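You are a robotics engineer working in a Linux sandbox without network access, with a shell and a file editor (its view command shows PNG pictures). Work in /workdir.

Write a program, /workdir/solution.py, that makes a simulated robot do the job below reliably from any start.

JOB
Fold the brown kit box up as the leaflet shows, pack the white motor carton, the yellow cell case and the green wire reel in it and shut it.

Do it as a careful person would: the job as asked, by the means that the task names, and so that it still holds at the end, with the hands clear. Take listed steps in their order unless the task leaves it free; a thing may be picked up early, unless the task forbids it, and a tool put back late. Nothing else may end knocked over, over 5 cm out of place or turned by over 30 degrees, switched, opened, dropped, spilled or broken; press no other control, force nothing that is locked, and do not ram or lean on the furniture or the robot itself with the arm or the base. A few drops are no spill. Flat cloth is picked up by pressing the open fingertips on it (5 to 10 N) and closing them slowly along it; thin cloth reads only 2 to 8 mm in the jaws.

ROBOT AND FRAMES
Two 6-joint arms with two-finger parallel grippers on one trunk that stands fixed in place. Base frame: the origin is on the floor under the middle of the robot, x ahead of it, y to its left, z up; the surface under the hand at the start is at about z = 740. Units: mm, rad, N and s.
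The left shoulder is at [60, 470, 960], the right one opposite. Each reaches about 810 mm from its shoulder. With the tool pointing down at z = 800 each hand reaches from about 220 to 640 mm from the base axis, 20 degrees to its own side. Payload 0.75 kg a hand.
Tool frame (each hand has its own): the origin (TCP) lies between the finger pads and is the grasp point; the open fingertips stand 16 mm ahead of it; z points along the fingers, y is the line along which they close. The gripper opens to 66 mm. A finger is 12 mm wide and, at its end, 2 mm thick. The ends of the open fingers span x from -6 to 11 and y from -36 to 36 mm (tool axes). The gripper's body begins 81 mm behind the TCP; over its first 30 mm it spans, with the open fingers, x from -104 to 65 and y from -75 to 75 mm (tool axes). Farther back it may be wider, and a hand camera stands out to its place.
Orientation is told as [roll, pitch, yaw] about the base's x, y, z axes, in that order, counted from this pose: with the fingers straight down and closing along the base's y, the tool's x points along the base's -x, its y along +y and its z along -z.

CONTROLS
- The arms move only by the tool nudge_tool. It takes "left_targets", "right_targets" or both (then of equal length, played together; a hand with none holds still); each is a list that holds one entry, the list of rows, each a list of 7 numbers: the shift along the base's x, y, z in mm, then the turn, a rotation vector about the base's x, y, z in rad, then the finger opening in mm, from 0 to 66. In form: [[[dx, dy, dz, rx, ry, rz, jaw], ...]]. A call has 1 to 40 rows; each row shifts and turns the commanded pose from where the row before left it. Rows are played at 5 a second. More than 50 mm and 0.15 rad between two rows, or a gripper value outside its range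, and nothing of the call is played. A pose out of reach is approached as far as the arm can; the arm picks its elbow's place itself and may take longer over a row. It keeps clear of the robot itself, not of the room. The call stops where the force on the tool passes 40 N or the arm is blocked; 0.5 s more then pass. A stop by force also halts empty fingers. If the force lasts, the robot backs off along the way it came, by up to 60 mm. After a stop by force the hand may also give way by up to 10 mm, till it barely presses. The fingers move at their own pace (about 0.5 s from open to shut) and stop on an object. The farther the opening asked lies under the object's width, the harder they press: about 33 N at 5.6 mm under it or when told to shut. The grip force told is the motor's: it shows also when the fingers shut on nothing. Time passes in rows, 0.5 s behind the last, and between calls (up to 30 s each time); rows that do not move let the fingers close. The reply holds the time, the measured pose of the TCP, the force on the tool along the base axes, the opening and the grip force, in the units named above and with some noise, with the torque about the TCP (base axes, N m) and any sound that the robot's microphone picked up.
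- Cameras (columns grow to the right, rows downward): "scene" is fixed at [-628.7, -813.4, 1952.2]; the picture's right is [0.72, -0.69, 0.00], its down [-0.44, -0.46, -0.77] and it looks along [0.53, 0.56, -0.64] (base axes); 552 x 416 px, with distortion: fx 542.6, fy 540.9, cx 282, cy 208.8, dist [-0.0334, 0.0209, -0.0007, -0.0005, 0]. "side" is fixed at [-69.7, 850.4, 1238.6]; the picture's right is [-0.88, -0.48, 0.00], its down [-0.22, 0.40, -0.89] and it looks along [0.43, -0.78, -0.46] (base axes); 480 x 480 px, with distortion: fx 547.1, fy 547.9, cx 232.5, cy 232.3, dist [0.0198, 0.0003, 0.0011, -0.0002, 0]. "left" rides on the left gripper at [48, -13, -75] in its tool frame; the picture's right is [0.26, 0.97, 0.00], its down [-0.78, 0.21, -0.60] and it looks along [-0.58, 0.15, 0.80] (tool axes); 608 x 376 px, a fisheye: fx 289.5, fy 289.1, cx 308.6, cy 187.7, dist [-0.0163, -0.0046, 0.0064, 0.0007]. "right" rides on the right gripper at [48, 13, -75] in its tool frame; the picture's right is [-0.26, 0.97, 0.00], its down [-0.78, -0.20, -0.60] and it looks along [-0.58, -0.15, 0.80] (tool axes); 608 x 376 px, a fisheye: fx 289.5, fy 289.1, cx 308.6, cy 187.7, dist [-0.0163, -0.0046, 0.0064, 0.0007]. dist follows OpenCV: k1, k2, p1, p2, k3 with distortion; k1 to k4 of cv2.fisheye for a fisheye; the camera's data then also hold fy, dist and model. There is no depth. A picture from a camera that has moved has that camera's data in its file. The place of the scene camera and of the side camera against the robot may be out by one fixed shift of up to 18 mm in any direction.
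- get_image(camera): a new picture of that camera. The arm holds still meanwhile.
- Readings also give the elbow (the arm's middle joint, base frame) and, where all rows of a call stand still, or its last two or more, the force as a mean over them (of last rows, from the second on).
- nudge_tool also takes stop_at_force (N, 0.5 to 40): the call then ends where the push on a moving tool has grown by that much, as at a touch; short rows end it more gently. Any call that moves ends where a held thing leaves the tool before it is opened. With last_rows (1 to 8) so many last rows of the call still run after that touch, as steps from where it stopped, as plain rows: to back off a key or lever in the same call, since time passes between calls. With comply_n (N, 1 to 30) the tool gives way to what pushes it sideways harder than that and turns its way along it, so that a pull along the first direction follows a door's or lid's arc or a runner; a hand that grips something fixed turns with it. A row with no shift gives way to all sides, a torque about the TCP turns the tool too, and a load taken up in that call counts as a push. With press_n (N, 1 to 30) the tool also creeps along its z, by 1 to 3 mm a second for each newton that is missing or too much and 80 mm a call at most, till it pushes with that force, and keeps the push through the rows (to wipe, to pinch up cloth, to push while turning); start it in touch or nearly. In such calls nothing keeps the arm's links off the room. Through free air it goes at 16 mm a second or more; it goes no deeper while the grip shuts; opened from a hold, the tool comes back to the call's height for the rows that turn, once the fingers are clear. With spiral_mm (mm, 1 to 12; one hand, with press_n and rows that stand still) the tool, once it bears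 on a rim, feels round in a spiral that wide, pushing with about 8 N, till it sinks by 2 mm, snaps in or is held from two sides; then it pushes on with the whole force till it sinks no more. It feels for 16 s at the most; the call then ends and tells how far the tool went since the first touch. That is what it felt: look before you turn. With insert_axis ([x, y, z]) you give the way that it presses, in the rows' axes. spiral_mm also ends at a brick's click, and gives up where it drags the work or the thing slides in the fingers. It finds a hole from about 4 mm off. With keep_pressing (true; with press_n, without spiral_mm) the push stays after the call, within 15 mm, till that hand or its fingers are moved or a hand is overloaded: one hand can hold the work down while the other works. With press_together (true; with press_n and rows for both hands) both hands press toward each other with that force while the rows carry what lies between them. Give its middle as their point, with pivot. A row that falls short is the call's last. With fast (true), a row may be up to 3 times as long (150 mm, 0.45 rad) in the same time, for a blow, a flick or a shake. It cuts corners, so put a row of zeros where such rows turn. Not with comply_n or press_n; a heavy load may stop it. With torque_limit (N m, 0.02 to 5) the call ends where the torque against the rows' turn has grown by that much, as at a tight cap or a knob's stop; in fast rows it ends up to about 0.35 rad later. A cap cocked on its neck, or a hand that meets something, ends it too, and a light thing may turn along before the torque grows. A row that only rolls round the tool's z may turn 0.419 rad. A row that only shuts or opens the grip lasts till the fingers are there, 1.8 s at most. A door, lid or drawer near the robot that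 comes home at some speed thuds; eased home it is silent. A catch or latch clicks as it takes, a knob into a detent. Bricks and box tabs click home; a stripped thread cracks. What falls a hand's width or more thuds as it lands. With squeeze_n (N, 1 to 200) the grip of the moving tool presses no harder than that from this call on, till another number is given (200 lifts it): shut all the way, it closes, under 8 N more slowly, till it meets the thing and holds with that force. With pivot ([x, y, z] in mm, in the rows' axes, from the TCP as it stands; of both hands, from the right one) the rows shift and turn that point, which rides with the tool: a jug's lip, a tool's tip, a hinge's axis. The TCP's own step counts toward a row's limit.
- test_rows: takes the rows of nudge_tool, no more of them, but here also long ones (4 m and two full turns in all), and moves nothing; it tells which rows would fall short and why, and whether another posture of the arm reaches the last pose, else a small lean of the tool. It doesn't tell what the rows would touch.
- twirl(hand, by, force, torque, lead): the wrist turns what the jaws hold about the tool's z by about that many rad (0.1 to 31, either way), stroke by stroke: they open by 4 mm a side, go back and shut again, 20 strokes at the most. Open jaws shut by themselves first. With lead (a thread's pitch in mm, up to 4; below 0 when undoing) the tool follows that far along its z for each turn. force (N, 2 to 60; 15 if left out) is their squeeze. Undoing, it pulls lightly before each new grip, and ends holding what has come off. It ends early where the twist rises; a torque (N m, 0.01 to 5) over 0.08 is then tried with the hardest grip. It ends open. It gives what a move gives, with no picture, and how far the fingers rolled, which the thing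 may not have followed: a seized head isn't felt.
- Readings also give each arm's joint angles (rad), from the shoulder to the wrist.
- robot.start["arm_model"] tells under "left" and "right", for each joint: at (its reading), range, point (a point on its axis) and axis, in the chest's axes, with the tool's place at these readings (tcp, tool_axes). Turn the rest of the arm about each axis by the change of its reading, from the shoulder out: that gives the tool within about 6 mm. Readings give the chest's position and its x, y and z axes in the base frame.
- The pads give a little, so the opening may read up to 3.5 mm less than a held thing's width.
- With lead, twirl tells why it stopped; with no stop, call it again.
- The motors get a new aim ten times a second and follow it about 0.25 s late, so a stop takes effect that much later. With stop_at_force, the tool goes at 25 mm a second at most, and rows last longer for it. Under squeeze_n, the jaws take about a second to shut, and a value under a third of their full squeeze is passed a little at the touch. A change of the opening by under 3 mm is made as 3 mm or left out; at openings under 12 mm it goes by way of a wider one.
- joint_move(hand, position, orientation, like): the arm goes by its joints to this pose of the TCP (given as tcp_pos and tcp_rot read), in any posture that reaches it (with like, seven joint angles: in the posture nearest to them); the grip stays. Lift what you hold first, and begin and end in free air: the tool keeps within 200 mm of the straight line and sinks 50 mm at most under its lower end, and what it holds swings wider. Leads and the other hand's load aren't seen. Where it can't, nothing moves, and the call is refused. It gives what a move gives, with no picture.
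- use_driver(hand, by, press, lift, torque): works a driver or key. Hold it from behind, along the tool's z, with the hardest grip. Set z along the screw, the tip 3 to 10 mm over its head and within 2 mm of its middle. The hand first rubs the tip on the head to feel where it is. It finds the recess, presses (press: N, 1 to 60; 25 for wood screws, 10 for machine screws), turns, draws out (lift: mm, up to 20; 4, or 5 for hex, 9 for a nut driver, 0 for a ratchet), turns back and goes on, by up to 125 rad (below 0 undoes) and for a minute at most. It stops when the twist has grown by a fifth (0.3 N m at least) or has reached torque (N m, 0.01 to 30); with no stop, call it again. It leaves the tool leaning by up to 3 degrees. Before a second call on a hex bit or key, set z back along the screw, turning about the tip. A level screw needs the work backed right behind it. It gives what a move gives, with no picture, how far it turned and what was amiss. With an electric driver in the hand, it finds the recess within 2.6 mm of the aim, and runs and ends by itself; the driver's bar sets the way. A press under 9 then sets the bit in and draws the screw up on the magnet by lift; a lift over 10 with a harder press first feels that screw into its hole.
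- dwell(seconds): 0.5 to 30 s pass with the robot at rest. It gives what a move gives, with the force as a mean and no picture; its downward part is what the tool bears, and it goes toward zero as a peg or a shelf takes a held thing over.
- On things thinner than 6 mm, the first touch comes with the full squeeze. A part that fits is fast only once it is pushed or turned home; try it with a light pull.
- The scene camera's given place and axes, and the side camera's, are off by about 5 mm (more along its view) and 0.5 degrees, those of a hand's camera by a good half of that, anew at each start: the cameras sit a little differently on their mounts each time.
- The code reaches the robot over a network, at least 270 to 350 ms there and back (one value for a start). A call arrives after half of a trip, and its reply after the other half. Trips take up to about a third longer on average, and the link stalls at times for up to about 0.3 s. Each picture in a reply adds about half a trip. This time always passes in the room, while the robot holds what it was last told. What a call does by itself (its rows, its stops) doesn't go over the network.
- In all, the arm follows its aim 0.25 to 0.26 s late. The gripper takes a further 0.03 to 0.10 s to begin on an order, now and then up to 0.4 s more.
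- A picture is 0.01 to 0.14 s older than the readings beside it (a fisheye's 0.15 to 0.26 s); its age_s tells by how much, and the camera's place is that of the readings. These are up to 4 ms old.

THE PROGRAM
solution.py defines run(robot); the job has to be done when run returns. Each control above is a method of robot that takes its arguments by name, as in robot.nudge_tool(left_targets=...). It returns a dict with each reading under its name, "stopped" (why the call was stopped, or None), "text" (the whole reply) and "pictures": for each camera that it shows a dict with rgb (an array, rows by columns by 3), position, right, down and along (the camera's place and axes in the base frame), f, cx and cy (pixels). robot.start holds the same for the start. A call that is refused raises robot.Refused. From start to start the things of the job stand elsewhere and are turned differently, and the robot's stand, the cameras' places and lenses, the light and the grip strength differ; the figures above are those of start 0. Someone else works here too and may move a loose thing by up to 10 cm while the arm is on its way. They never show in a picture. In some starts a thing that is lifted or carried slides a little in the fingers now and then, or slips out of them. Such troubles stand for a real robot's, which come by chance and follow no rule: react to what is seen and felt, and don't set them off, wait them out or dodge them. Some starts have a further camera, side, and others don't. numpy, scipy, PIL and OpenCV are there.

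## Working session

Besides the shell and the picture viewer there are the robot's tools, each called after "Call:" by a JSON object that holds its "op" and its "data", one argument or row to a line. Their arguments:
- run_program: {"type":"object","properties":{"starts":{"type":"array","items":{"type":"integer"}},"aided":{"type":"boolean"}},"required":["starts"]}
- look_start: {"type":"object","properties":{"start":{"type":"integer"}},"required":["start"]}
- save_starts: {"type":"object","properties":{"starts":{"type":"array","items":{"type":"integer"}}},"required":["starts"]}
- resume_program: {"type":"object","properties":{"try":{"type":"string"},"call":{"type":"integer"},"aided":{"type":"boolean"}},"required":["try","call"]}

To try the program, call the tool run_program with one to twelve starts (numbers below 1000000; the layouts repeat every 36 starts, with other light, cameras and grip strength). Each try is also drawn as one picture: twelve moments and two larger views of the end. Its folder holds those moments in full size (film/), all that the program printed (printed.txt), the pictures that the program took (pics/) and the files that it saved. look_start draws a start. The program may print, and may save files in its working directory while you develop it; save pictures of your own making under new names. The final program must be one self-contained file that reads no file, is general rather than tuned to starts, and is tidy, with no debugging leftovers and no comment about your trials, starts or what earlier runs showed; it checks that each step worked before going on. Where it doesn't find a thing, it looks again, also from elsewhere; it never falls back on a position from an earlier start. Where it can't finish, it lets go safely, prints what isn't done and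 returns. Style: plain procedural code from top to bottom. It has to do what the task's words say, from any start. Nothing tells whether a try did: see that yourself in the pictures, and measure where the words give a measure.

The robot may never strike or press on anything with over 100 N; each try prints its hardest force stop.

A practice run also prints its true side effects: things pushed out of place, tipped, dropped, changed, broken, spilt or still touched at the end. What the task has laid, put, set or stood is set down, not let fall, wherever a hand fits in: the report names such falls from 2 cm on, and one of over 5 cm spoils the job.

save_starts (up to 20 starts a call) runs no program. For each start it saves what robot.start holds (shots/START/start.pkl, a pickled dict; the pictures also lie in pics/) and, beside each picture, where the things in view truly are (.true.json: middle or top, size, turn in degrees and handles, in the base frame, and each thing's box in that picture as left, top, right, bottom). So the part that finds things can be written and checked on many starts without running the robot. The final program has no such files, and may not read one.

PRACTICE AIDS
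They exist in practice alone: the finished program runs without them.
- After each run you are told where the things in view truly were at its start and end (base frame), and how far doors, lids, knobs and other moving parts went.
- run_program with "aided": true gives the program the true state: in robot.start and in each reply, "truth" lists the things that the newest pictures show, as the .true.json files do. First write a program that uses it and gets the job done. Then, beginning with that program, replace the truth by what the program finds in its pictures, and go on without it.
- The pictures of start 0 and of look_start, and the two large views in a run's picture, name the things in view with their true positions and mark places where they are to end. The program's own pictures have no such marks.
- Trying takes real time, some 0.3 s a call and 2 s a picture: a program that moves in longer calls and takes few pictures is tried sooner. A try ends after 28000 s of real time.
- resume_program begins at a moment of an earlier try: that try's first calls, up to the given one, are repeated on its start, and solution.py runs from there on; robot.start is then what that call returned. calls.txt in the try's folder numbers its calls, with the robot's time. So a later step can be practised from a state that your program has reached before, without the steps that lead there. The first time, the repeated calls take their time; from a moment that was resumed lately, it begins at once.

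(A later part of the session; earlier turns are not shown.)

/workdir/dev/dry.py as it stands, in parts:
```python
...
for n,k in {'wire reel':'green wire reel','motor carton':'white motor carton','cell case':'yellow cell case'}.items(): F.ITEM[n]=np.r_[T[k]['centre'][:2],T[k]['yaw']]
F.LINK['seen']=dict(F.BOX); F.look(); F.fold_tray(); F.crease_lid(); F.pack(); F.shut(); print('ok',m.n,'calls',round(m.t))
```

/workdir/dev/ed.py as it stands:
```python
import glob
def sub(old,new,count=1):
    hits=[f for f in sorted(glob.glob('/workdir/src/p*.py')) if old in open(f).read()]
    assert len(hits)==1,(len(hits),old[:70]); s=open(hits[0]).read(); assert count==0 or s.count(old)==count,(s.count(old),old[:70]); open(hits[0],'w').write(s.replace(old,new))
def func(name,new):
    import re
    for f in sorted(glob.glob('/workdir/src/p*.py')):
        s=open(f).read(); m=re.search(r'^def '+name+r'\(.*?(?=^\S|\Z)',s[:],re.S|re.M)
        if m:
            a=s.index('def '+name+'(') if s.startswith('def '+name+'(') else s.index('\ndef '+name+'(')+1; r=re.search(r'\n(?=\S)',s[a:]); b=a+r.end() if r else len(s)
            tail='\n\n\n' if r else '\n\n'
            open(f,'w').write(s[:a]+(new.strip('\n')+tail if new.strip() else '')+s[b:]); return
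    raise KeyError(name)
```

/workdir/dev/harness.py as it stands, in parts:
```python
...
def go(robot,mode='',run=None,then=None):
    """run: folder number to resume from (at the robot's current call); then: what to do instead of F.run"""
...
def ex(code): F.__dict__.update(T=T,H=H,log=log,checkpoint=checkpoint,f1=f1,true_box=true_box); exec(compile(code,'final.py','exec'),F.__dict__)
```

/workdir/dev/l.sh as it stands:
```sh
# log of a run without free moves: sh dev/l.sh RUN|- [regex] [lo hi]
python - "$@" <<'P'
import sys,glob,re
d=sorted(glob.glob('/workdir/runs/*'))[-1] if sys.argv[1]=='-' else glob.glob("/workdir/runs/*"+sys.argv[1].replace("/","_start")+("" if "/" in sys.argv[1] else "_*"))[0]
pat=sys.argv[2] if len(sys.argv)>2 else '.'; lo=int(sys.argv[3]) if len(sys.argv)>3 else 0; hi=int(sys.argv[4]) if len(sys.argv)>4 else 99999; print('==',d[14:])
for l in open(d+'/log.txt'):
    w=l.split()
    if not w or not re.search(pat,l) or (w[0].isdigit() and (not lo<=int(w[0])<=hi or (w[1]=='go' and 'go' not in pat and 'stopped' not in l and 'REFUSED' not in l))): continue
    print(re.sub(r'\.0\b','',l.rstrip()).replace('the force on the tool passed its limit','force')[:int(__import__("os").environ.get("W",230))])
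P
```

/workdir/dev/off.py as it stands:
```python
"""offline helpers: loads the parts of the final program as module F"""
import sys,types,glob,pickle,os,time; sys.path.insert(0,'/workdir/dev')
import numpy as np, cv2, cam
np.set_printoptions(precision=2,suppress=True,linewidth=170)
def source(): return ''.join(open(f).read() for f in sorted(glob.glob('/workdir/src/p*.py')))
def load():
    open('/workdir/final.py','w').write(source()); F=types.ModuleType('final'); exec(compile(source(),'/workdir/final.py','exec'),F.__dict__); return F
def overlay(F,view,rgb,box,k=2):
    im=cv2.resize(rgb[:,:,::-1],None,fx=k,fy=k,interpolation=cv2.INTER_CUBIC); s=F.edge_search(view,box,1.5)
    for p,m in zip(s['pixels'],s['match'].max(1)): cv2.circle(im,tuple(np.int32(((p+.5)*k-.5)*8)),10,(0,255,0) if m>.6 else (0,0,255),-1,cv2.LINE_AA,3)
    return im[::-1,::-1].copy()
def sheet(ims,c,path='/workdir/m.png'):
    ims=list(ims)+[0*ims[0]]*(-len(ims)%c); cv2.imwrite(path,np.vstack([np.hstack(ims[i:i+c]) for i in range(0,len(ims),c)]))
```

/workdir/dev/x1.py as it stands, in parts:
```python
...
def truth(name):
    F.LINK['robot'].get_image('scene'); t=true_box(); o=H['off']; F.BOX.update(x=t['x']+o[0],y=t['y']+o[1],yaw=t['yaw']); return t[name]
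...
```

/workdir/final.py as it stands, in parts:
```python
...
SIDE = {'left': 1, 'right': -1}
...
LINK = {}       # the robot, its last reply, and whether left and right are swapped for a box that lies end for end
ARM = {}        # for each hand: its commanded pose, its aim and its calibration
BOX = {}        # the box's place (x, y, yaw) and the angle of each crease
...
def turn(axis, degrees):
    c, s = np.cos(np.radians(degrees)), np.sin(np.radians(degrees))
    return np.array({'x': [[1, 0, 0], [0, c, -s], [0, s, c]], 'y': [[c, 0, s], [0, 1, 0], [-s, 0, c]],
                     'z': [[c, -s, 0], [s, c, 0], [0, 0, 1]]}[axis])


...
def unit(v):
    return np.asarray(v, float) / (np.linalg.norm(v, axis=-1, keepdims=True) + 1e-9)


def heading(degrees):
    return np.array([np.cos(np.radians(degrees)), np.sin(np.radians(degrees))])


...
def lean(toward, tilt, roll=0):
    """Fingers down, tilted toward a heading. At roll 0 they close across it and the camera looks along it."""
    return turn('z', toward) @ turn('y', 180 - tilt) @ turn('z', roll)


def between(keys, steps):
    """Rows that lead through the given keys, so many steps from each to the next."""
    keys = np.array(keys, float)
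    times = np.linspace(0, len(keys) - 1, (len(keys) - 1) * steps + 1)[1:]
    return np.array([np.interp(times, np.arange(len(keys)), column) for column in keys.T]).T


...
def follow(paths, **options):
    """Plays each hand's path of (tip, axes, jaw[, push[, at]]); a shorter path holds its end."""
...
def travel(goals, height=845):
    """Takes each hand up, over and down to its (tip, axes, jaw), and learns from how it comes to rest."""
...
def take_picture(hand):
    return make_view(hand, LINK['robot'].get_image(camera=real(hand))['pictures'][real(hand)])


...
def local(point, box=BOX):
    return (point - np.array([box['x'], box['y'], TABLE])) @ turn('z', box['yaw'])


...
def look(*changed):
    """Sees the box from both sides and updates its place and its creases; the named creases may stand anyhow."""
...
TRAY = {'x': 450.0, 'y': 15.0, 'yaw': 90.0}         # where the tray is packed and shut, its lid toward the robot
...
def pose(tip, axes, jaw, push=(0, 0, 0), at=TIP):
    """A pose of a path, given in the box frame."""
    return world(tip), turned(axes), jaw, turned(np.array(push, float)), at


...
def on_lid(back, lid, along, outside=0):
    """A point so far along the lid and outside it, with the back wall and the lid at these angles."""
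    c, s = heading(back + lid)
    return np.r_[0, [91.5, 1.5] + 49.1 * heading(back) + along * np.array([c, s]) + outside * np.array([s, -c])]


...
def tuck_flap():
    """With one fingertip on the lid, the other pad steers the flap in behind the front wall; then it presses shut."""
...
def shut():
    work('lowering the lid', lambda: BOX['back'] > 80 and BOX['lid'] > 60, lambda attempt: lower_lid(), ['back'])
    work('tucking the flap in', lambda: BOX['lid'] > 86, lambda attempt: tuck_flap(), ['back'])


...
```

View /workdir/m.png

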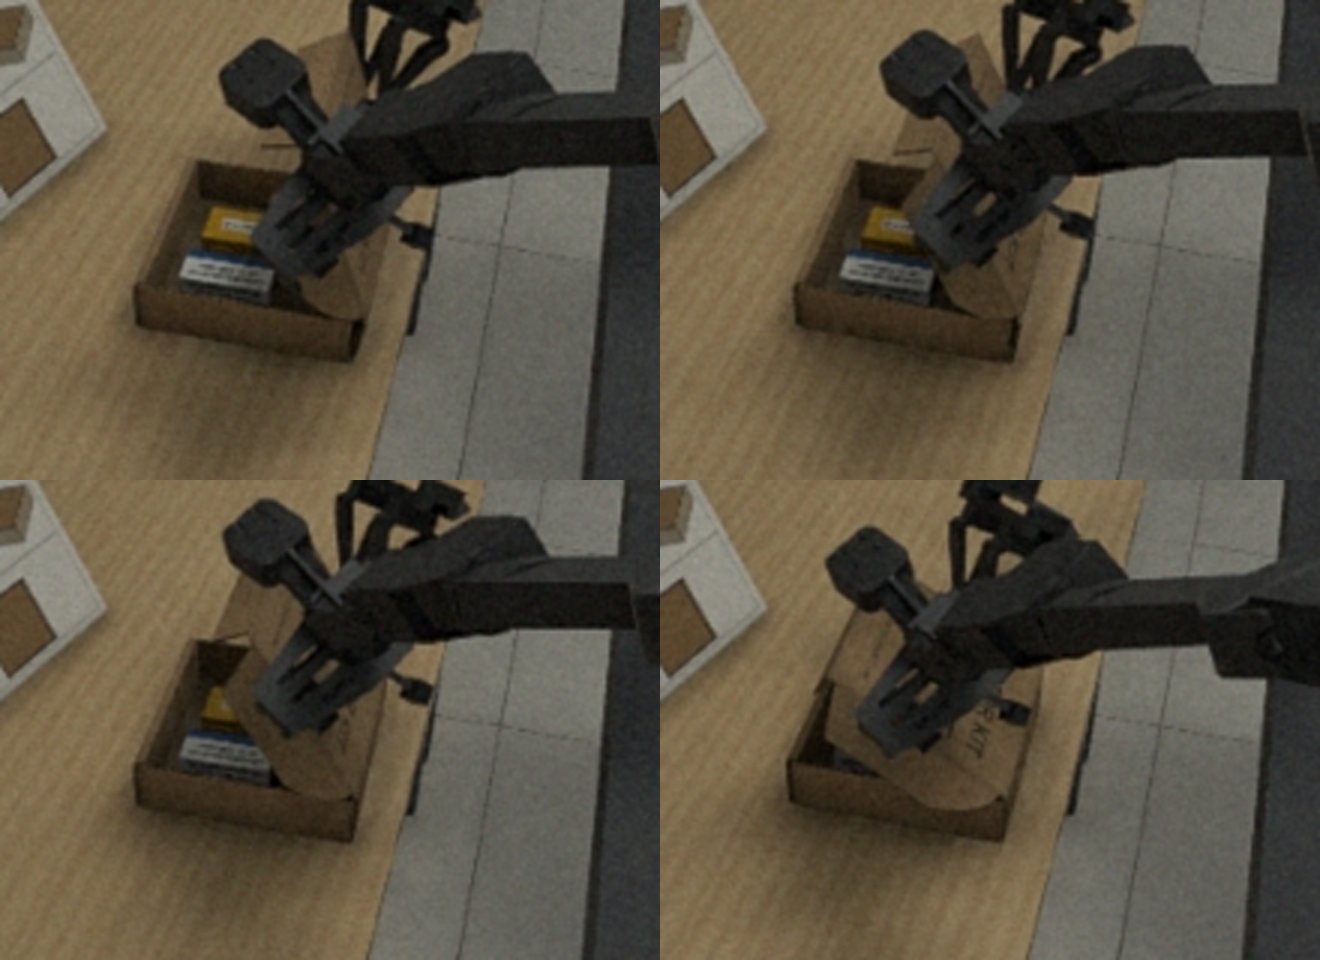

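```bash
cd /workdir; grep -l leaflet -r start0 | head; python - <<'P'
import json,glob
f=glob.glob('/workdir/shots/1/**/*scene*.true.json',recursive=True)
print(f)
for t in json.load(open(f[0])) if isinstance(json.load(open(f[0])),list) else json.load(open(f[0])).get('things',[]):
    if 'leaf' in t['name']: print(t)
P
```

```text
['/workdir/shots/1/pics/000_scene.true.json']
```

```bash
cd /workdir; grep -n "leaflet" -r dev/*.py | head; ls shots/1/pics; python - <<'P'
import json
d=json.load(open('/workdir/shots/1/pics/000_scene.true.json'))
L=d if isinstance(d,list) else list(d.values())[0]
print([ (t['name'],t.get('centre'),t.get('yaw'),t.get('size')) for t in L if 'kit box ' not in t['name']])
P
ls runs/003_start5/pics runs/004_start8/pics | head -40
```

```text
000_left.json
000_left.png
000_left.true.json
000_right.json
000_right.png
000_right.true.json
000_scene.json
000_scene.png
000_scene.true.json
000_side.json
000_side.png
000_side.true.json
runs/003_start5/pics:
000_left.json
000_left.png
000_right.json
000_right.png
000_scene.json
000_scene.png
000_side.json
000_side.png

runs/004_start8/pics:
000_left.json
000_left.png
000_right.json
000_right.png
000_scene.json
000_scene.png
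000_side.json
000_side.png
006_left.json
006_left.pngTraceback (most recent call last):
  File "<stdin>", line 4, in <module>
TypeError: 'float' object is not iterable
```

```bash
cd /workdir; python - <<'P'
import sys; sys.path.insert(0,'dev')
import off,cam,cv2,numpy as np,json,glob
T=cam.truth(1)
print([(k,np.round(t['centre']),t.get('yaw'),t.get('size')) for k,t in T.items() if 'kit box ' not in k])
P
ls runs/004_start8/pics | tr '\n' ' '; ls /tmp/*.png /workdir/*.png 2>/dev/null
```

```text
[('brown kit box', array([446.,  82., 741.]), 168.0, [173.0, 183.0, 3.0]), ('white motor carton', array([637., 466., 755.]), 142.0, [78.0, 36.0, 30.0]), ('yellow cell case', array([ 535., -374.,  751.]), -113.0, [74.0, 42.0, 22.0]), ('green wire reel', array([513., 460., 754.]), 64.0, [54.0, 54.0, 28.0])]
000_left.json 000_left.png 000_right.json 000_right.png 000_scene.json 000_scene.png 000_side.json 000_side.png 006_left.json 006_left.png /workdir/m.png
/workdir/m2.png
```

```bash
cd /workdir; python - <<'P'
import cv2
im=cv2.imread('runs/004_start8/pics/006_left.png'); cv2.imwrite('m.png',cv2.resize(im,None,fx=2,fy=2,interpolation=cv2.INTER_CUBIC))
P
```

```text
(no output)
```

View /workdir/m.png

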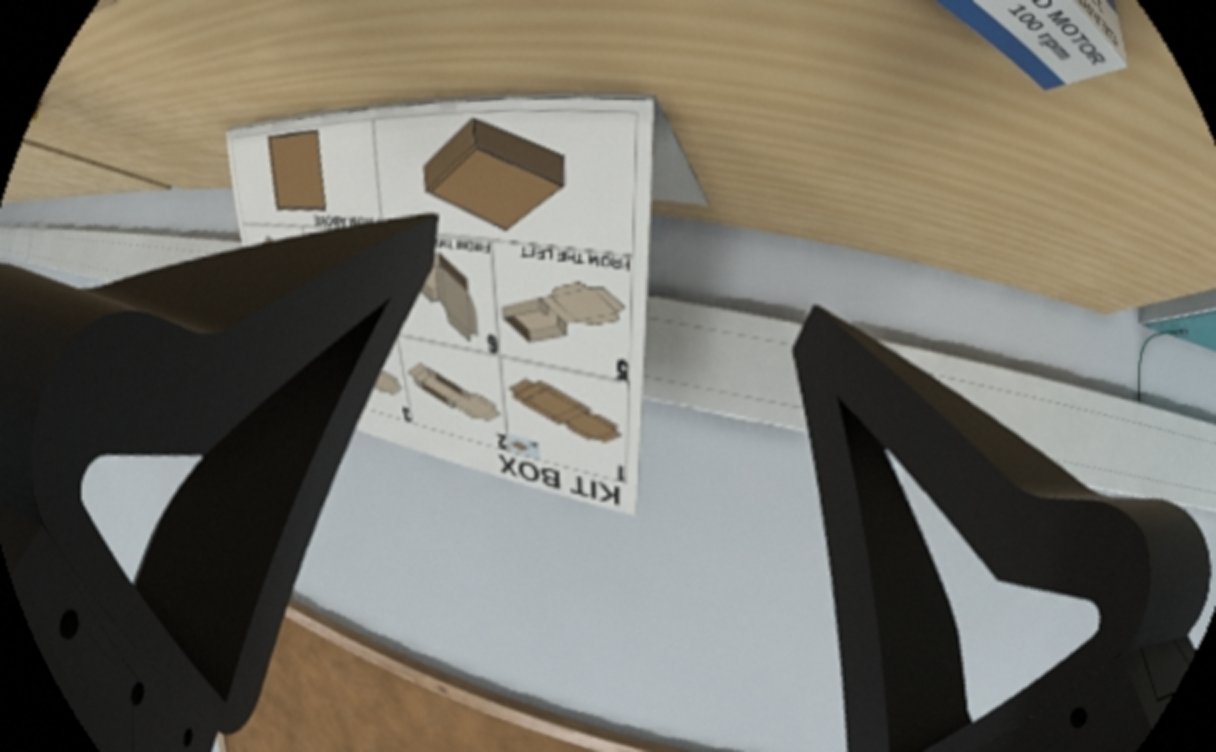

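```bash
cd /workdir; python - <<'P'
import cv2,glob,numpy as np
r=[]
for f in glob.glob('runs/08[3-7]*/pics/*_[lr]*.png')+glob.glob('runs/05[6-9]*/pics/*_[lr]*.png')+glob.glob('runs/00[5-9]*/pics/*_[lr]*.png'):
    im=cv2.imread(f); 
    if im is None or im.shape[0]!=376: continue
    a=np.float32(im); w=(a.min(2)>150)&(a[...,2]-a[...,0]>2)&(a[...,2]-a[...,0]<22); w=cv2.morphologyEx(np.uint8(w),cv2.MORPH_OPEN,np.ones((3,3)))
    r.append((w.sum(),f))
r.sort(reverse=True); print(r[:6])
ims=[cv2.imread(f)[::-1,::-1] for _,f in r[:6]]
cv2.imwrite('m.png',np.vstack([np.hstack(ims[i:i+2]) for i in (0,2,4)]))
P
```

```text
[(np.uint64(36266), 'runs/087_start2/pics/431_left.png'), (np.uint64(35968), 'runs/083_start14/pics/467_left.png'), (np.uint64(35961), 'runs/087_start2/pics/444_left.png'), (np.uint64(32604), 'runs/087_start2/pics/011_left.png'), (np.uint64(30780), 'runs/087_start1/pics/393_left.png'), (np.uint64(30673), 'runs/083_start14/pics/443_right.png')]
```

View /workdir/m.png

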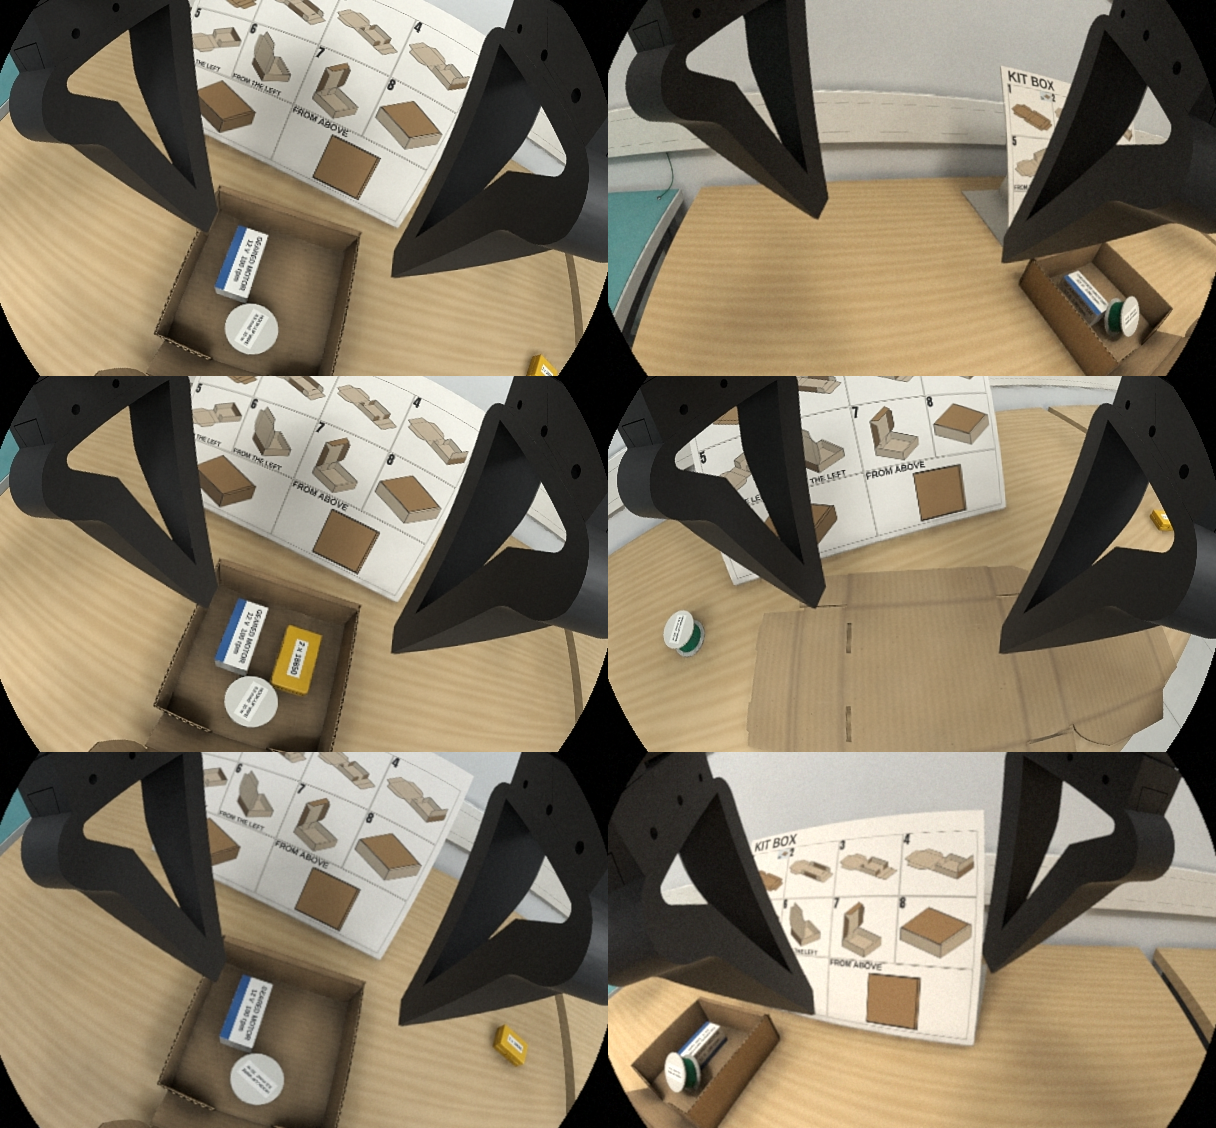

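```bash
cd /workdir
cp -r src /workdir/dev/src_ctx12
cat > dev/fk1.py <<'E'
import off,numpy as np
from scipy.optimize import least_squares
F=off.load()
def lidc(p,b,l):
    c,s=F.heading(b+l); q=p-F.on_lid(b,l,0); return np.array([q[0],q[1]*c+q[2]*s,q[1]*s-q[2]*c])
def front(b,l,al,out,x,tw,ti,ro,jaw=60):
    A=F.lean(tw,ti,ro); r=F.on_lid(b,l,al,out)+[x,0,0]; return r+jaw*A[:,1],A
def solve(w,across):
    w=F.unit(w); tw=np.degrees(np.arctan2(-w[1],-w[0]))%360; ti=np.degrees(np.arccos(w[2])); A=F.lean(tw,ti,0); a=-np.array(across,float)
    return tw,ti,np.degrees(np.arctan2(-a@A[:,0],a@A[:,1]))
if __name__=='__main__':
    for w,a in (((.88,-.12,.46),(-20,0,38)),((.75,.05,.65),(-28,0,32.5)),((.62,.2,.76),(-37,0,30))): print(np.round(solve(w,a)))
    for ro in range(-90,91,6):
        p,A=front(90,35,80,3,70,198,40.5,ro); print(ro,lidc(p,90,35)-[70,80,0],p[2])
    for l in (42,50,55):
        A=F.turn('x',l-35)@F.lean(198,40.5,-42); print(l,np.round(solve(-A[:,2],-A[:,1])))
E
cd dev; python fk1.py
```

```text
[172.  63. -94.]
[184.  49. -88.]
[198.  41. -76.]
-90 [ 43.39 -40.01  -7.8 ] 78.88600995236145
-84 [ 45.09 -36.37 -12.63] 79.09947461405886
-78 [ 46.3  -32.33 -17.28] 79.73752983564717
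-72 [ 47.   -27.93 -21.72] 80.79318495059701
-66 [ 47.18 -23.24 -25.88] 82.25487398055897
-60 [ 46.85 -18.28 -29.73] 84.10658235464268
-54 [ 46.   -13.13 -33.21] 86.32802236840682
-48 [ 44.65  -7.83 -36.3 ] 88.89485546019435
-42 [ 42.81  -2.45 -38.96] 91.77895886950729
-36 [ 40.5    2.96 -41.17] 94.9487337558558
-30 [ 37.75   8.34 -42.88] 98.36945140226696
-24 [ 34.59  13.63 -44.1 ] 102.00363371037554
-18 [ 31.04  18.77 -44.79] 105.81146381831233
-12 [ 27.16  23.7  -44.97] 109.75122234257513
-6 [ 22.98  28.37 -44.62] 113.77974446432462
0 [ 18.54  32.73 -43.74] 117.85289285217247
6 [ 13.9   36.73 -42.36] 121.92604124002033
12 [  9.11  40.33 -40.48] 125.95456336176981
18 [  4.22  43.49 -38.12] 129.8943218860326
24 [ -0.71  46.17 -35.31] 133.7021519939694
30 [ -5.64  48.35 -32.08] 137.33633430207797
36 [-10.5   49.99 -28.47] 140.75705194848916
42 [-15.26  51.09 -24.51] 143.92682683483764
48 [-19.84  51.63 -20.25] 146.8109302441506
54 [-24.21  51.6  -15.74] 149.37776333593814
60 [-28.31  51.01 -11.02] 151.59920334970226
66 [-32.1   49.86  -6.14] 153.45091172378596
72 [-35.54  48.16  -1.17] 154.91260075374794
78 [-38.59  45.94   3.85] 155.96825586869778
84 [-41.22  43.21   8.86] 156.60631109028608
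90 [-43.39  40.01  13.8 ] 156.8197757519835
42 [190.  39. -53.]
50 [180.  38. -65.]
55 [173.  38. -74.]
```

```bash
cd /workdir/dev; cat > /tmp/e.py <<'E'
import sys; sys.path.insert(0,'/workdir/dev')
from ed import *
func('lower_lid','''
def lower_lid():
    """Each hand forks a wing: the rear fingertip carries the lid over while the front one folds the wing in."""
    def fork(hand, back, lid, along, outside, x, toward, tilt, roll, squeeze=0):
        """The rear fingertip so far along the lid, outside it and to the side, the hand leaning in from its own side."""
        s, ahead = SIDE[hand], max(lid - 35, 0)
        axes = turn('x', ahead) @ lean(90 + s * toward, tilt, s * roll)
        return pose(on_lid(back, lid, along, outside) + [s * x, 0, 0] + 30 * s * axes[:, 1], axes, 60, (-s * squeeze, 0, 0))

    def both(keys, steps):
        follow({hand: [fork(hand, *key) for key in between(keys, steps)] for hand in SIDE}, squeeze_n=200)

    back, lid = BOX['back'] - 4, min(BOX['lid'] - 4, 30)
    for hand in SIDE:
        travel({hand: fork(hand, back, lid, 135, 13, 120, 82, 63, -94)}, 900)
    both([(back, lid, 135, 13, 120, 82, 63, -94), (back, lid, 135, 13, 70, 82, 63, -94), (58, 22, 125, 13, 70, 94, 49, -88),
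          (75, 28, 108, 6, 70, 108, 41, -86), (88, 33, 92, 3, 72, 108, 41, -70), (90, 35, 87, 3, 70, 108, 41, -64)], 4)
    both([(90, 35, along, 3, x, 108, 41, roll, squeeze) for along, x, roll, squeeze in
          ((87, 70, -64, 0), (79, 55, -54, 1), (73, 47, -47, 2), (70, 38, -44, 3))], 4)
    both([(90, lid, 70, 3, 38, 108, 41, -44, 3) for lid in (35, 56)], 10)
    BOX.update({'back': 90, 'lid': 71, 'wing+': 88, 'wing-': 88})
    both([(90, 56, 70, 3, 38, 108, 41, -44), (90, 56, 72, 3, 56, 108, 41, -44), (90, 63, 95, 3, 58, 108, 41, -36),
          (90, 72, 115, 3, 58, 108, 41, -30), (90, 72, 115, 12, 62, 108, 41, -30), (90, 72, 115, 55, 85, 108, 41, -30)], 4)
''')
E
python /tmp/e.py; cat > dry2.py <<'E'
import sys,os; src=open('/workdir/dev/dry.py').read(); src=src[:src.index("F.LINK['seen']=dict(F.BOX); F.look()")]; code=sys.argv.pop(1); exec(src)
F.LINK['seen']=dict(F.BOX); F.BOX.update(F.TRAY); F.BOX.update({n:90. for n in F.PANELS if n!='base'}); F.BOX.update({'back':37,'lid':15,'wing+':54,'wing-':54}); F.look()
cr0=F.command_row; Q=[]
def cr(h,*a):
    r=cr0(h,*a); Q.append((h,[x.name for x in traceback.extract_stack() if x.filename.endswith('final.py')],F.ARM[h]['q'].copy(),F.local(a[0]),np.linalg.norm(r[3:6]))); return r
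F.command_row=cr; exec(code,F.__dict__)
for h in F.SIDE:
    q=np.array([x[2] for x in Q if x[0]==h and 'travel' not in x[1]])
    if len(q): print(h,q.min(0),q.max(0),'step',np.abs(np.diff(q,axis=0)).max(0),'spin',max(x[4] for x in Q if x[0]==h and 'travel' not in x[1]))
E
python dry2.py "lower_lid(); look(); tuck_flap()"
```

```text
left [ 0.44  0.16  1.12  0.8   0.39 -1.6 ] [0.79 0.91 2.55 2.07 1.26 0.04] step [0.1  0.11 0.08 0.2  0.33 1.06] spin 0.09078817681090397
right [ 0.49  0.21  1.01  0.81  0.36 -1.24] [0.86 0.96 2.48 2.12 1.25 0.17] step [0.03 0.1  0.09 0.22 0.13 0.23] spin 0.09161772158556267
```

```bash
cd /workdir; cat > solution.py <<'E'
import sys; sys.path.insert(0,'/workdir/dev')
import harness
def run(robot): harness.go(robot,'truth',('087',340),lambda: harness.ex('''
H['split']=4
lower_lid()
H['split']=0
look('back')
tuck_flap()
look('back')
'''))
E
```

```text
(no output)
```

Call:
{"op": "resume_program", "data": {
  "try": "087_start3",
  "call": 340,
  "aided": true
}}

```text
start 3: the program ran to its end; ended at 1102 s after 53 calls; force stops 0; side effects: none; picture: runs/089_start3/film.png
truly, at the start (base frame, mm): brown kit box middle [480.0, 70.0, 741.0], turned 148.0 degrees; white motor carton middle [461.0, 416.0, 755.0], turned -14.0 degrees; brown kit box inside top [479.0, 69.0, 743.0], turned 148.0 degrees; yellow cell case middle [417.0, -436.0, 751.0], turned -123.0 degrees; green wire reel middle [447.0, 294.0, 754.0], turned 146.0 degrees; brown kit box right lid wing middle [272.0, -72.0, 741.0], turned to 0.0 degrees (shut 90.0, open 0.0); brown kit box right back ear middle [324.0, 31.0, 741.0], turned to 0.0 degrees (shut 90.0, open 0.0); brown kit box lid middle [359.0, -123.0, 741.0], turned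 to -0.0 degrees (shut 90.0, open 0.0); brown kit box back wall middle [418.0, -29.0, 741.0], turned to -0.0 degrees (shut 90.0, open 0.0); brown kit box right front ear middle [448.0, 228.0, 741.0], turned to -0.0 degrees (shut 90.0, open 0.0); brown kit box right side middle [386.0, 129.0, 741.0], turned to 0.0 degrees (shut 90.0, open 0.0); brown kit box lid flap middle [303.0, -213.0, 741.0], turned to 0.0 degrees (shut 90.0, open 0.0); brown kit box left lid wing middle [443.0, -179.0, 741.0], turned to 0.0 degrees (shut 90.0, open 0.0); brown kit box left back ear middle [513.0, -87.0, 741.0], turned to 0.0 degrees (shut 90.0, open 0.0); brown kit box front wall middle [542.0, 169.0, 741.0], turned to -0.0 degrees (shut 90.0, open 0.0); brown kit box wall top middle [556.0, 192.0, 741.0], turned to -0.0 degrees (shut 90.0, open 0.0)
truly, at the end (base frame, mm): brown kit box middle [541.0, 12.0, 741.0], turned 89.0 degrees; white motor carton middle [572.0, 43.0, 758.0], turned -3.0 degrees; brown kit box inside top [539.0, 12.0, 743.0], turned 89.0 degrees; yellow cell case middle [563.0, -21.0, 754.0], turned 178.0 degrees; green wire reel middle [491.0, 12.0, 757.0], turned -170.0 degrees; brown kit box right lid wing middle [361.0, 111.0, 845.0], turned to 45.0 degrees (shut 90.0, open 0.0); brown kit box left lid wing middle [361.0, -74.0, 848.0], turned to 69.1 degrees (shut 90.0, open 0.0); brown kit box lid flap middle [312.0, 16.0, 911.0], turned to 95.7 degrees (shut 90.0, open 0.0); brown kit box right back ear middle [453.0, 73.0, 767.0], turned to 88.0 degrees (shut 90.0, open 0.0); brown kit box left back ear middle [451.0, -45.0, 765.0], turned to 88.4 degrees (shut 90.0, open 0.0); brown kit box left side middle [539.0, -74.0, 766.0], turned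 to 91.0 degrees (shut 90.0, open 0.0); brown kit box lid middle [351.0, 15.0, 834.0], turned to 16.2 degrees (shut 90.0, open 0.0); brown kit box right side middle [542.0, 99.0, 766.0], turned to 88.6 degrees (shut 90.0, open 0.0); brown kit box back wall middle [428.0, 14.0, 755.0], turned to 33.1 degrees (shut 90.0, open 0.0); brown kit box wall top middle [629.0, 10.0, 791.0], turned to 79.3 degrees (shut 90.0, open 0.0); brown kit box inner wall middle [625.0, 10.0, 768.0], turned to 99.7 degrees (shut 90.0, open 0.0)
truly, parts that move: brown kit box right lid wing turns from 90 (shut) to 0 (open) degrees: 0 at the start, 0 to 74.4 on the way, 45 at the end; brown kit box right back ear turns from 90 (shut) to 0 (open) degrees: 0 at the start, 0 to 98 on the way, 88 at the end; brown kit box lid turns from 90 (shut) to 0 (open) degrees: -0 at the start, -0 to 42.3 on the way, 16.2 at the end; brown kit box back wall turns from 90 (shut) to 0 (open) degrees: -0 at the start, -0 to 90.8 on the way, 33.1 at the end; brown kit box right front ear turns from 90 (shut) to 0 (open) degrees: -0 at the start, -0 to -0 on the way, -0 at the end; brown kit box right side turns from 90 (shut) to 0 (open) degrees: 0 at the start, 0 to 90.8 on the way, 88.6 at the end; brown kit box lid flap turns from 90 (shut) to 0 (open) degrees: 0 at the start, 0 to 95.7 on the way, 95.7 at the end; brown kit box left lid wing turns from 90 (shut) to 0 (open) degrees: 0 at the start, 0 to 120.4 on the way, 69.1 at the end
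```

```bash
cd /workdir; W=260 sh dev/l.sh 089/3 | sed 's/front=90 top=79 inner=100//; s/fear.=90//g; s/side.=91//g'
```

```text
== 089_start3
343 lower_lid:1226 l [82.2 238.5 83.3] d[-11.3 200.6 -22.6] r[22.4 22.8 -6.8] F[5 3 4] g60.1 | r [-84.3 238 84.7] d[9.2 200.2 -21.2] r[21.8 -23.2 6.4] F[-5 4 3] g59.6
      row 4 [460.3 18.3 91]  back=36 lid=16 flap=96   bear+=88 wing+=49   bear-=88 wing-=54
345 lower_lid:1226 l [87 150 140.8] d[-6.4 112.1 34.9] r[15.2 11.2 3.4] F[0 -0 -5] g59.9 | r [-89.4 151.6 145.2] d[4 113.8 39.3] r[14.9 -11 -3.7] F[0 0 -5] g59.6
      row 8 [459.2 16.7 92]  back=61 lid=22 flap=96   bear+=88 wing+=49   bear-=89 wing-=54
347 lower_lid:1226 l [89.1 91.5 131.1] d[-4.3 53.7 25.2] r[14.1 4.2 16.8] F[4 4 2] g60.1 | r [-94.4 90.1 132.9] d[-1 52.3 27] r[14.3 -4.1 -17.1] F[-6 5 3] g59.6
      row 12 [459.2 16.2 92]  back=76 lid=29 flap=96   bear+=89 wing+=49   bear-=89 wing-=54
349 lower_lid:1226 l [92.9 46 109.7] d[-0.6 8.2 3.8] r[4 1 4.5] F[4 7 3] g60.1 | r [-97.6 46.4 111.4] d[-4.2 8.5 5.5] r[4.1 -1 -4.8] F[-4 7 2] g59.6
      row 16 [459.1 16.4 92]  back=90 lid=33 flap=96   bear+=90 wing+=49   bear-=90 wing-=54
351 lower_lid:1226 l [90.6 39.2 103.2] d[-2.8 1.4 -2.7] r[0.3 -0.4 0] F[4 7 3] g60.1 | r [-95.7 37.6 104.4] d[-2.3 -0.3 -1.5] r[0.4 0.2 -0.2] F[-4 7 2] g59.6
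      row 20 [459.2 16.4 92]  back=90 lid=37 flap=96   bear+=90 wing+=49   bear-=90 wing-=54
353 lower_lid:1228 l [76.8 37 96.8] d[17.2 -1.2 0.8] r[6.5 1.5 8.1] F[7 5 3] g60.5 | r [-79.8 36.7 99.6] d[-20.2 -1.4 3.6] r[6.2 -1.9 -8] F[-7 6 4] g59.8
      row 4 [460.9 13.2 93.3]  back=90 lid=38 flap=96   bear+=90 wing+=54   bear-=90 wing-=66
355 lower_lid:1228 l [67.9 37.9 93.1] d[8.3 -0.3 -2.9] r[1.7 0.4 2.1] F[8 5 4] g60.8 | r [-71.5 35.2 96.4] d[-11.8 -2.9 0.4] r[1.9 -0.5 -3] F[-8 5 4] g60.1
      row 8 [461.1 11.6 94.4]  back=90 lid=38 flap=96   bear+=90 wing+=63   bear-=90 wing-=87
357 lower_lid:1228 l [58.8 38 90.9] d[-0.8 -0.1 -5.1] r[0.2 -0.2 0.3] F[11 6 2] g61.3 | r [-62.6 35.3 94] d[-3 -2.8 -2] r[-0.2 0.2 -0.8] F[-9 7 5] g60.1
      row 12 [461.3 9.1 95.7]  back=90 lid=38 flap=96   bear+=90 wing+=74   bear-=90 wing-=108
359 lower_lid:1230 l [54 36.3 87.4] d[-5.6 10.9 13.5] r[-13.2 0.1 -1.1] F[10 11 5] g61.2 | r [-60.7 29.6 90] d[-1 4.2 16.2] r[-12.8 -0 -0.5] F[-8 5 2] g60.1
      row 4 [463.1 6.2 96.9]  back=90 lid=41 flap=96   bear+=90 wing+=74   bear-=90 wing-=114
361 lower_lid:1230 l [53.2 30.6 84.3] d[-6.4 5.2 10.4] r[-5.6 0.6 -1.7] F[12 11 11] g62.4 | r [-59.8 23.5 86.5] d[-0.2 -1.9 12.7] r[-5.1 -0.6 0.3] F[-12 10 9] g60.3
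      row 8 [470 4.9 96.9]  back=91 lid=41 flap=96 side+=90  bear+=91 wing+=73   bear-=91 wing-=118
363 lower_lid:1230 l [52.9 27.7 82.7] d[-6.7 2.3 8.9] r[-1.8 1.1 -2] F[13 12 14] g63.1 | r [-59.5 20.4 85.9] d[0.1 -5.1 12.1] r[-1.4 -0.8 -0.1] F[-13 9 10] g60.5
      row 10 [474.5 4.8 97.5]  back=91 lid=41 flap=96 side+=90  bear+=94 wing+=71   bear-=93 wing-=120
365 lower_lid:1232 l [71.4 25.4 82.4] d[-32.4 37.3 -35.5] r[-7.6 -1.7 10.4] F[-7 -6 0] g61 | r [-77.4 24 75.7] d[26.4 35.9 -42.1] r[-7.2 2.8 -10.6] F[6 -8 -4] g59.6
      row 4 [480.1 17.9 99.3]  back=91 lid=42 flap=96 side+=88  bear+=98 wing+=62   bear-=98 wing-=89
367 lower_lid:1232 l [74.1 19.3 82.5] d[-29.7 31.2 -35.3] r[-7 -1.8 9.4] F[-2 -2 2] g60.8 | r [-78.8 18.1 80.9] d[25 29.9 -37] r[-7.4 2.2 -9.8] F[-0 -3 -1] g59.6 stopped in row 1 (left hand): the held thing left the tool; the commanded pose is now the
      row 8 [492.3 16 100.9]  back=91 lid=40 flap=96 side+=88  bear+=93 wing+=45   bear-=93 wing-=76
369 lower_lid:1232 l [77.4 20.3 73.7] d[-26.4 32.2 -44.1] r[-6.5 -2.6 9.2] F[4 8 3] g60.6 | r [-79.8 20.1 72.4] d[24 32 -45.4] r[-6.2 2.6 -9.2] F[-5 9 2] g59.6
      row 4 [497.2 18.7 98.4]  back=91 lid=41 flap=96 side+=89  bear+=92 wing+=45   bear-=92 wing-=70
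371 lower_lid:1232 l [77.7 -6.3 72.8] d[-26.1 5.6 -45] r[-3.7 -1.1 3.4] F[6 12 3] g60.5 | r [-80.1 -7.3 71.9] d[23.7 4.6 -45.9] r[-3.5 1.6 -3.5] F[-5 11 1] g59.6
      row 8 [516.3 14.8 92.9]  back=91 lid=41 flap=96 side+=89  bear+=91 wing+=45   bear-=91 wing-=69
373 lower_lid:1232 l [77.4 -23.3 73.1] d[-26.4 -11.4 -44.7] r[-0 -0.1 0] F[-3 -3 -3] g60.6 | r [-80.7 -22.5 72.8] d[23.1 -10.6 -45] r[0.4 0.1 0.2] F[2 -3 -2] g59.6
      row 12 [533.1 12.7 90.6]  back=90 lid=39 flap=96 side+=89  bear+=91 wing+=45   bear-=91 wing-=69
375 lower_lid:1232 l [87.2 -18.8 82.4] d[-16.6 -6.9 -35.4] r[0.1 -0.3 0.1] F[-5 -10 -4] g60.3 | r [-87.7 -18 83.8] d[16.1 -6.1 -34.1] r[0.3 0.2 0.4] F[6 -13 -3] g59.6
      row 16 [533.2 12.7 90.5]  back=89 lid=33 flap=96 side+=89  bear+=90 wing+=45   bear-=90 wing-=69
377 lower_lid:1232 l [104.3 -10.3 114.2] d[0.5 1.6 -3.6] r[0.1 -0.1 0.1] F[-6 -10 -4] g60.3 | r [-103.7 -8.5 114.8] d[0 3.4 -3] r[0.4 0.1 0.4] F[6 -12 -2] g59.6
      row 19 [533.6 12.7 91]  back=81 lid=30 flap=96 side+=89  bear+=89 wing+=45   bear-=89 wing-=69
384 LOOK ('back',) [533.6 12.5 90.9] err [-7.8 -4.1 0.1] front=96/90? top=76/79 inner=107/100 back=41/42 lid=19/19 flap=92/96 side+=90/89 fear+=84/90? bear+=87/88 wing+=101/45 side-=92/91 fear-=91/90? bear-=89/88 wing-=68/69
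386 tuck_flap:1245 l [46.7 -54.8 45.6] d[4.7 -0.8 -9.8] r[-0.3 -0.9 -0.1] F[-0 -3 11] g65.2
387 tuck_flap:1250 l [43 -54.1 124.2] d[1 -0.1 -1.2] r[0.1 0 0.4] F[1 -0 -4] g65.9
393 LOOK ('back',) [540.6 11.8 88.9] err [-8 -4 0.1] front=96/90? top=80/79 inner=104/100 back=35/33 lid=14/16 flap=95/96 side+=89/89 fear+=85/90? bear+=90/88 wing+=44/45 side-=92/91 fear-=92/90? bear-=91/88 wing-=67/69
wall 65 t 1100.8
```

```bash
cd /workdir; cat > dev/x13.py <<'E'
def fork(hand, back, lid, along, outside, x, toward, tilt, roll, squeeze=0):
    s, ahead = SIDE[hand], max(back + lid - 90 - L0, 0) + L0 - 35
    axes = turn('x', ahead) @ lean(90 + s * toward, tilt, s * roll)
    return pose(on_lid(back, lid, along, outside) + [s * x, 0, 0] + 30 * s * axes[:, 1], axes, 60, (-s * squeeze, 0, 0))
def both(keys, steps):
    follow({hand: [fork(hand, *key) for key in between(keys, steps)] for hand in SIDE}, squeeze_n=200)
def approach():
    back, lid = BOX['back'] - 4, min(BOX['lid'] - 4, 30)
    for hand in SIDE:
        travel({hand: fork(hand, back, lid, 135, 13, 120, 82, 63, -94)}, 900)
    both([(back, lid, 135, 13, 120, 82, 63, -94), (back, lid, 135, 13, 70, 82, 63, -94), (58, 22, 125, 13, 70, 94, 49, -88),
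          (75, 25, 108, 6, 70, 108, 41, -86), (86, L0-1, 92, 3, 72, 108, 41, -70), (90, L0, 87, 3, 70, 108, 41, -64)], 4)
def squeeze():
    both([(90, L0, along, 3, x, 108, 41, roll, squeeze) for along, x, roll, squeeze in
          ((87, 70, -64, 0), (79, 55, -54, 1), (73, 47, -47, 2), (70, 38, -44, 3))], 4)
def down():
    both([(90, lid, 70, 3, 38, 108, 41, -44, 3) for lid in (L0, 56)], 12)
def away():
    BOX.update({'back': 90, 'lid': 71, 'wing+': 88, 'wing-': 88})
    both([(90, 56, 70, 3, 38, 108, 41, -44), (90, 56, 72, 3, 56, 108, 41, -44), (90, 63, 95, 3, 58, 108, 41, -36),
          (90, 72, 115, 3, 58, 108, 41, -30), (90, 72, 115, 12, 62, 108, 41, -30), (90, 72, 115, 55, 85, 108, 41, -30)], 4)
E
cat > solution.py <<'E'
import sys; sys.path.insert(0,'/workdir/dev')
import harness
def run(robot): harness.go(robot,'truth',('087',340),lambda: harness.ex(open('/workdir/dev/x13.py').read()+'''
L0=27
approach()
T('',('back','lid','wing+','wing-'))
H['split']=2
squeeze()
for h in SIDE: take_picture(h)
H['split']=3
down()
H['split']=4
away()
'''))
E
```

```text
(no output)
```

Call:
{"op": "resume_program", "data": {
  "try": "087_start3",
  "call": 340,
  "aided": true
}}

```text
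start 3: the program ran to its end; ended at 1065 s after 38 calls; force stops 0; side effects: kit box lid is still touched; picture: runs/090_start3/film.png
truly, at the start (base frame, mm): brown kit box middle [480.0, 70.0, 741.0], turned 148.0 degrees; white motor carton middle [461.0, 416.0, 755.0], turned -14.0 degrees; brown kit box inside top [479.0, 69.0, 743.0], turned 148.0 degrees; yellow cell case middle [417.0, -436.0, 751.0], turned -123.0 degrees; green wire reel middle [447.0, 294.0, 754.0], turned 146.0 degrees; brown kit box right lid wing middle [272.0, -72.0, 741.0], turned to 0.0 degrees (shut 90.0, open 0.0); brown kit box right back ear middle [324.0, 31.0, 741.0], turned to 0.0 degrees (shut 90.0, open 0.0); brown kit box lid middle [359.0, -123.0, 741.0], turned to -0.0 degrees (shut 90.0, open 0.0); brown kit box back wall middle [418.0, -29.0, 741.0], turned to -0.0 degrees (shut 90.0, open 0.0); brown kit box right front ear middle [448.0, 228.0, 741.0], turned to -0.0 degrees (shut 90.0, open 0.0); brown kit box right side middle [386.0, 129.0, 741.0], turned to 0.0 degrees (shut 90.0, open 0.0); brown kit box lid flap middle [303.0, -213.0, 741.0], turned to 0.0 degrees (shut 90.0, open 0.0); brown kit box left lid wing middle [443.0, -179.0, 741.0], turned to 0.0 degrees (shut 90.0, open 0.0); brown kit box left back ear middle [513.0, -87.0, 741.0], turned to 0.0 degrees (shut 90.0, open 0.0); brown kit box front wall middle [542.0, 169.0, 741.0], turned to -0.0 degrees (shut 90.0, open 0.0); brown kit box wall top middle [556.0, 192.0, 741.0], turned to -0.0 degrees (shut 90.0, open 0.0)
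truly, at the end (base frame, mm): brown kit box middle [529.0, 15.0, 741.0], turned 91.0 degrees; white motor carton middle [554.0, 48.0, 758.0], turned 1.0 degrees; brown kit box inside top [527.0, 15.0, 743.0], turned 91.0 degrees; yellow cell case middle [554.0, -18.0, 754.0], turned 180.0 degrees; green wire reel middle [482.0, 13.0, 757.0], turned -168.0 degrees; brown kit box left lid wing middle [481.0, -75.0, 865.0], turned to 66.6 degrees (shut 90.0, open 0.0); brown kit box right lid wing middle [475.0, 110.0, 867.0], turned to 45.0 degrees (shut 90.0, open 0.0); brown kit box lid middle [462.0, 15.0, 869.0], turned to 33.9 degrees (shut 90.0, open 0.0); brown kit box left side middle [530.0, -72.0, 766.0], turned to 88.7 degrees (shut 90.0, open 0.0); brown kit box right side middle [528.0, 102.0, 766.0], turned to 88.6 degrees (shut 90.0, open 0.0); brown kit box left back ear middle [440.0, -45.0, 767.0], turned to 88.7 degrees (shut 90.0, open 0.0); brown kit box right back ear middle [439.0, 74.0, 767.0], turned to 88.7 degrees (shut 90.0, open 0.0); brown kit box lid flap middle [514.0, 15.0, 939.0], turned to 95.7 degrees (shut 90.0, open 0.0); brown kit box back wall middle [432.0, 14.0, 766.0], turned to 79.4 degrees (shut 90.0, open 0.0); brown kit box wall top middle [617.0, 16.0, 791.0], turned to 79.3 degrees (shut 90.0, open 0.0); brown kit box inner wall middle [613.0, 16.0, 768.0], turned to 99.7 degrees (shut 90.0, open 0.0)
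truly, parts that move: brown kit box right lid wing turns from 90 (shut) to 0 (open) degrees: 0 at the start, 0 to 76.5 on the way, 45 at the end; brown kit box right back ear turns from 90 (shut) to 0 (open) degrees: 0 at the start, 0 to 98 on the way, 88.7 at the end; brown kit box lid turns from 90 (shut) to 0 (open) degrees: -0 at the start, -0 to 49.1 on the way, 33.9 at the end; brown kit box back wall turns from 90 (shut) to 0 (open) degrees: -0 at the start, -0 to 90.8 on the way, 79.4 at the end; brown kit box right front ear turns from 90 (shut) to 0 (open) degrees: -0 at the start, -0 to -0 on the way, -0 at the end; brown kit box right side turns from 90 (shut) to 0 (open) degrees: 0 at the start, 0 to 90.8 on the way, 88.6 at the end; brown kit box lid flap turns from 90 (shut) to 0 (open) degrees: 0 at the start, 0 to 95.7 on the way, 95.7 at the end; brown kit box left lid wing turns from 90 (shut) to 0 (open) degrees: 0 at the start, 0 to 114.8 on the way, 66.6 at the end
```

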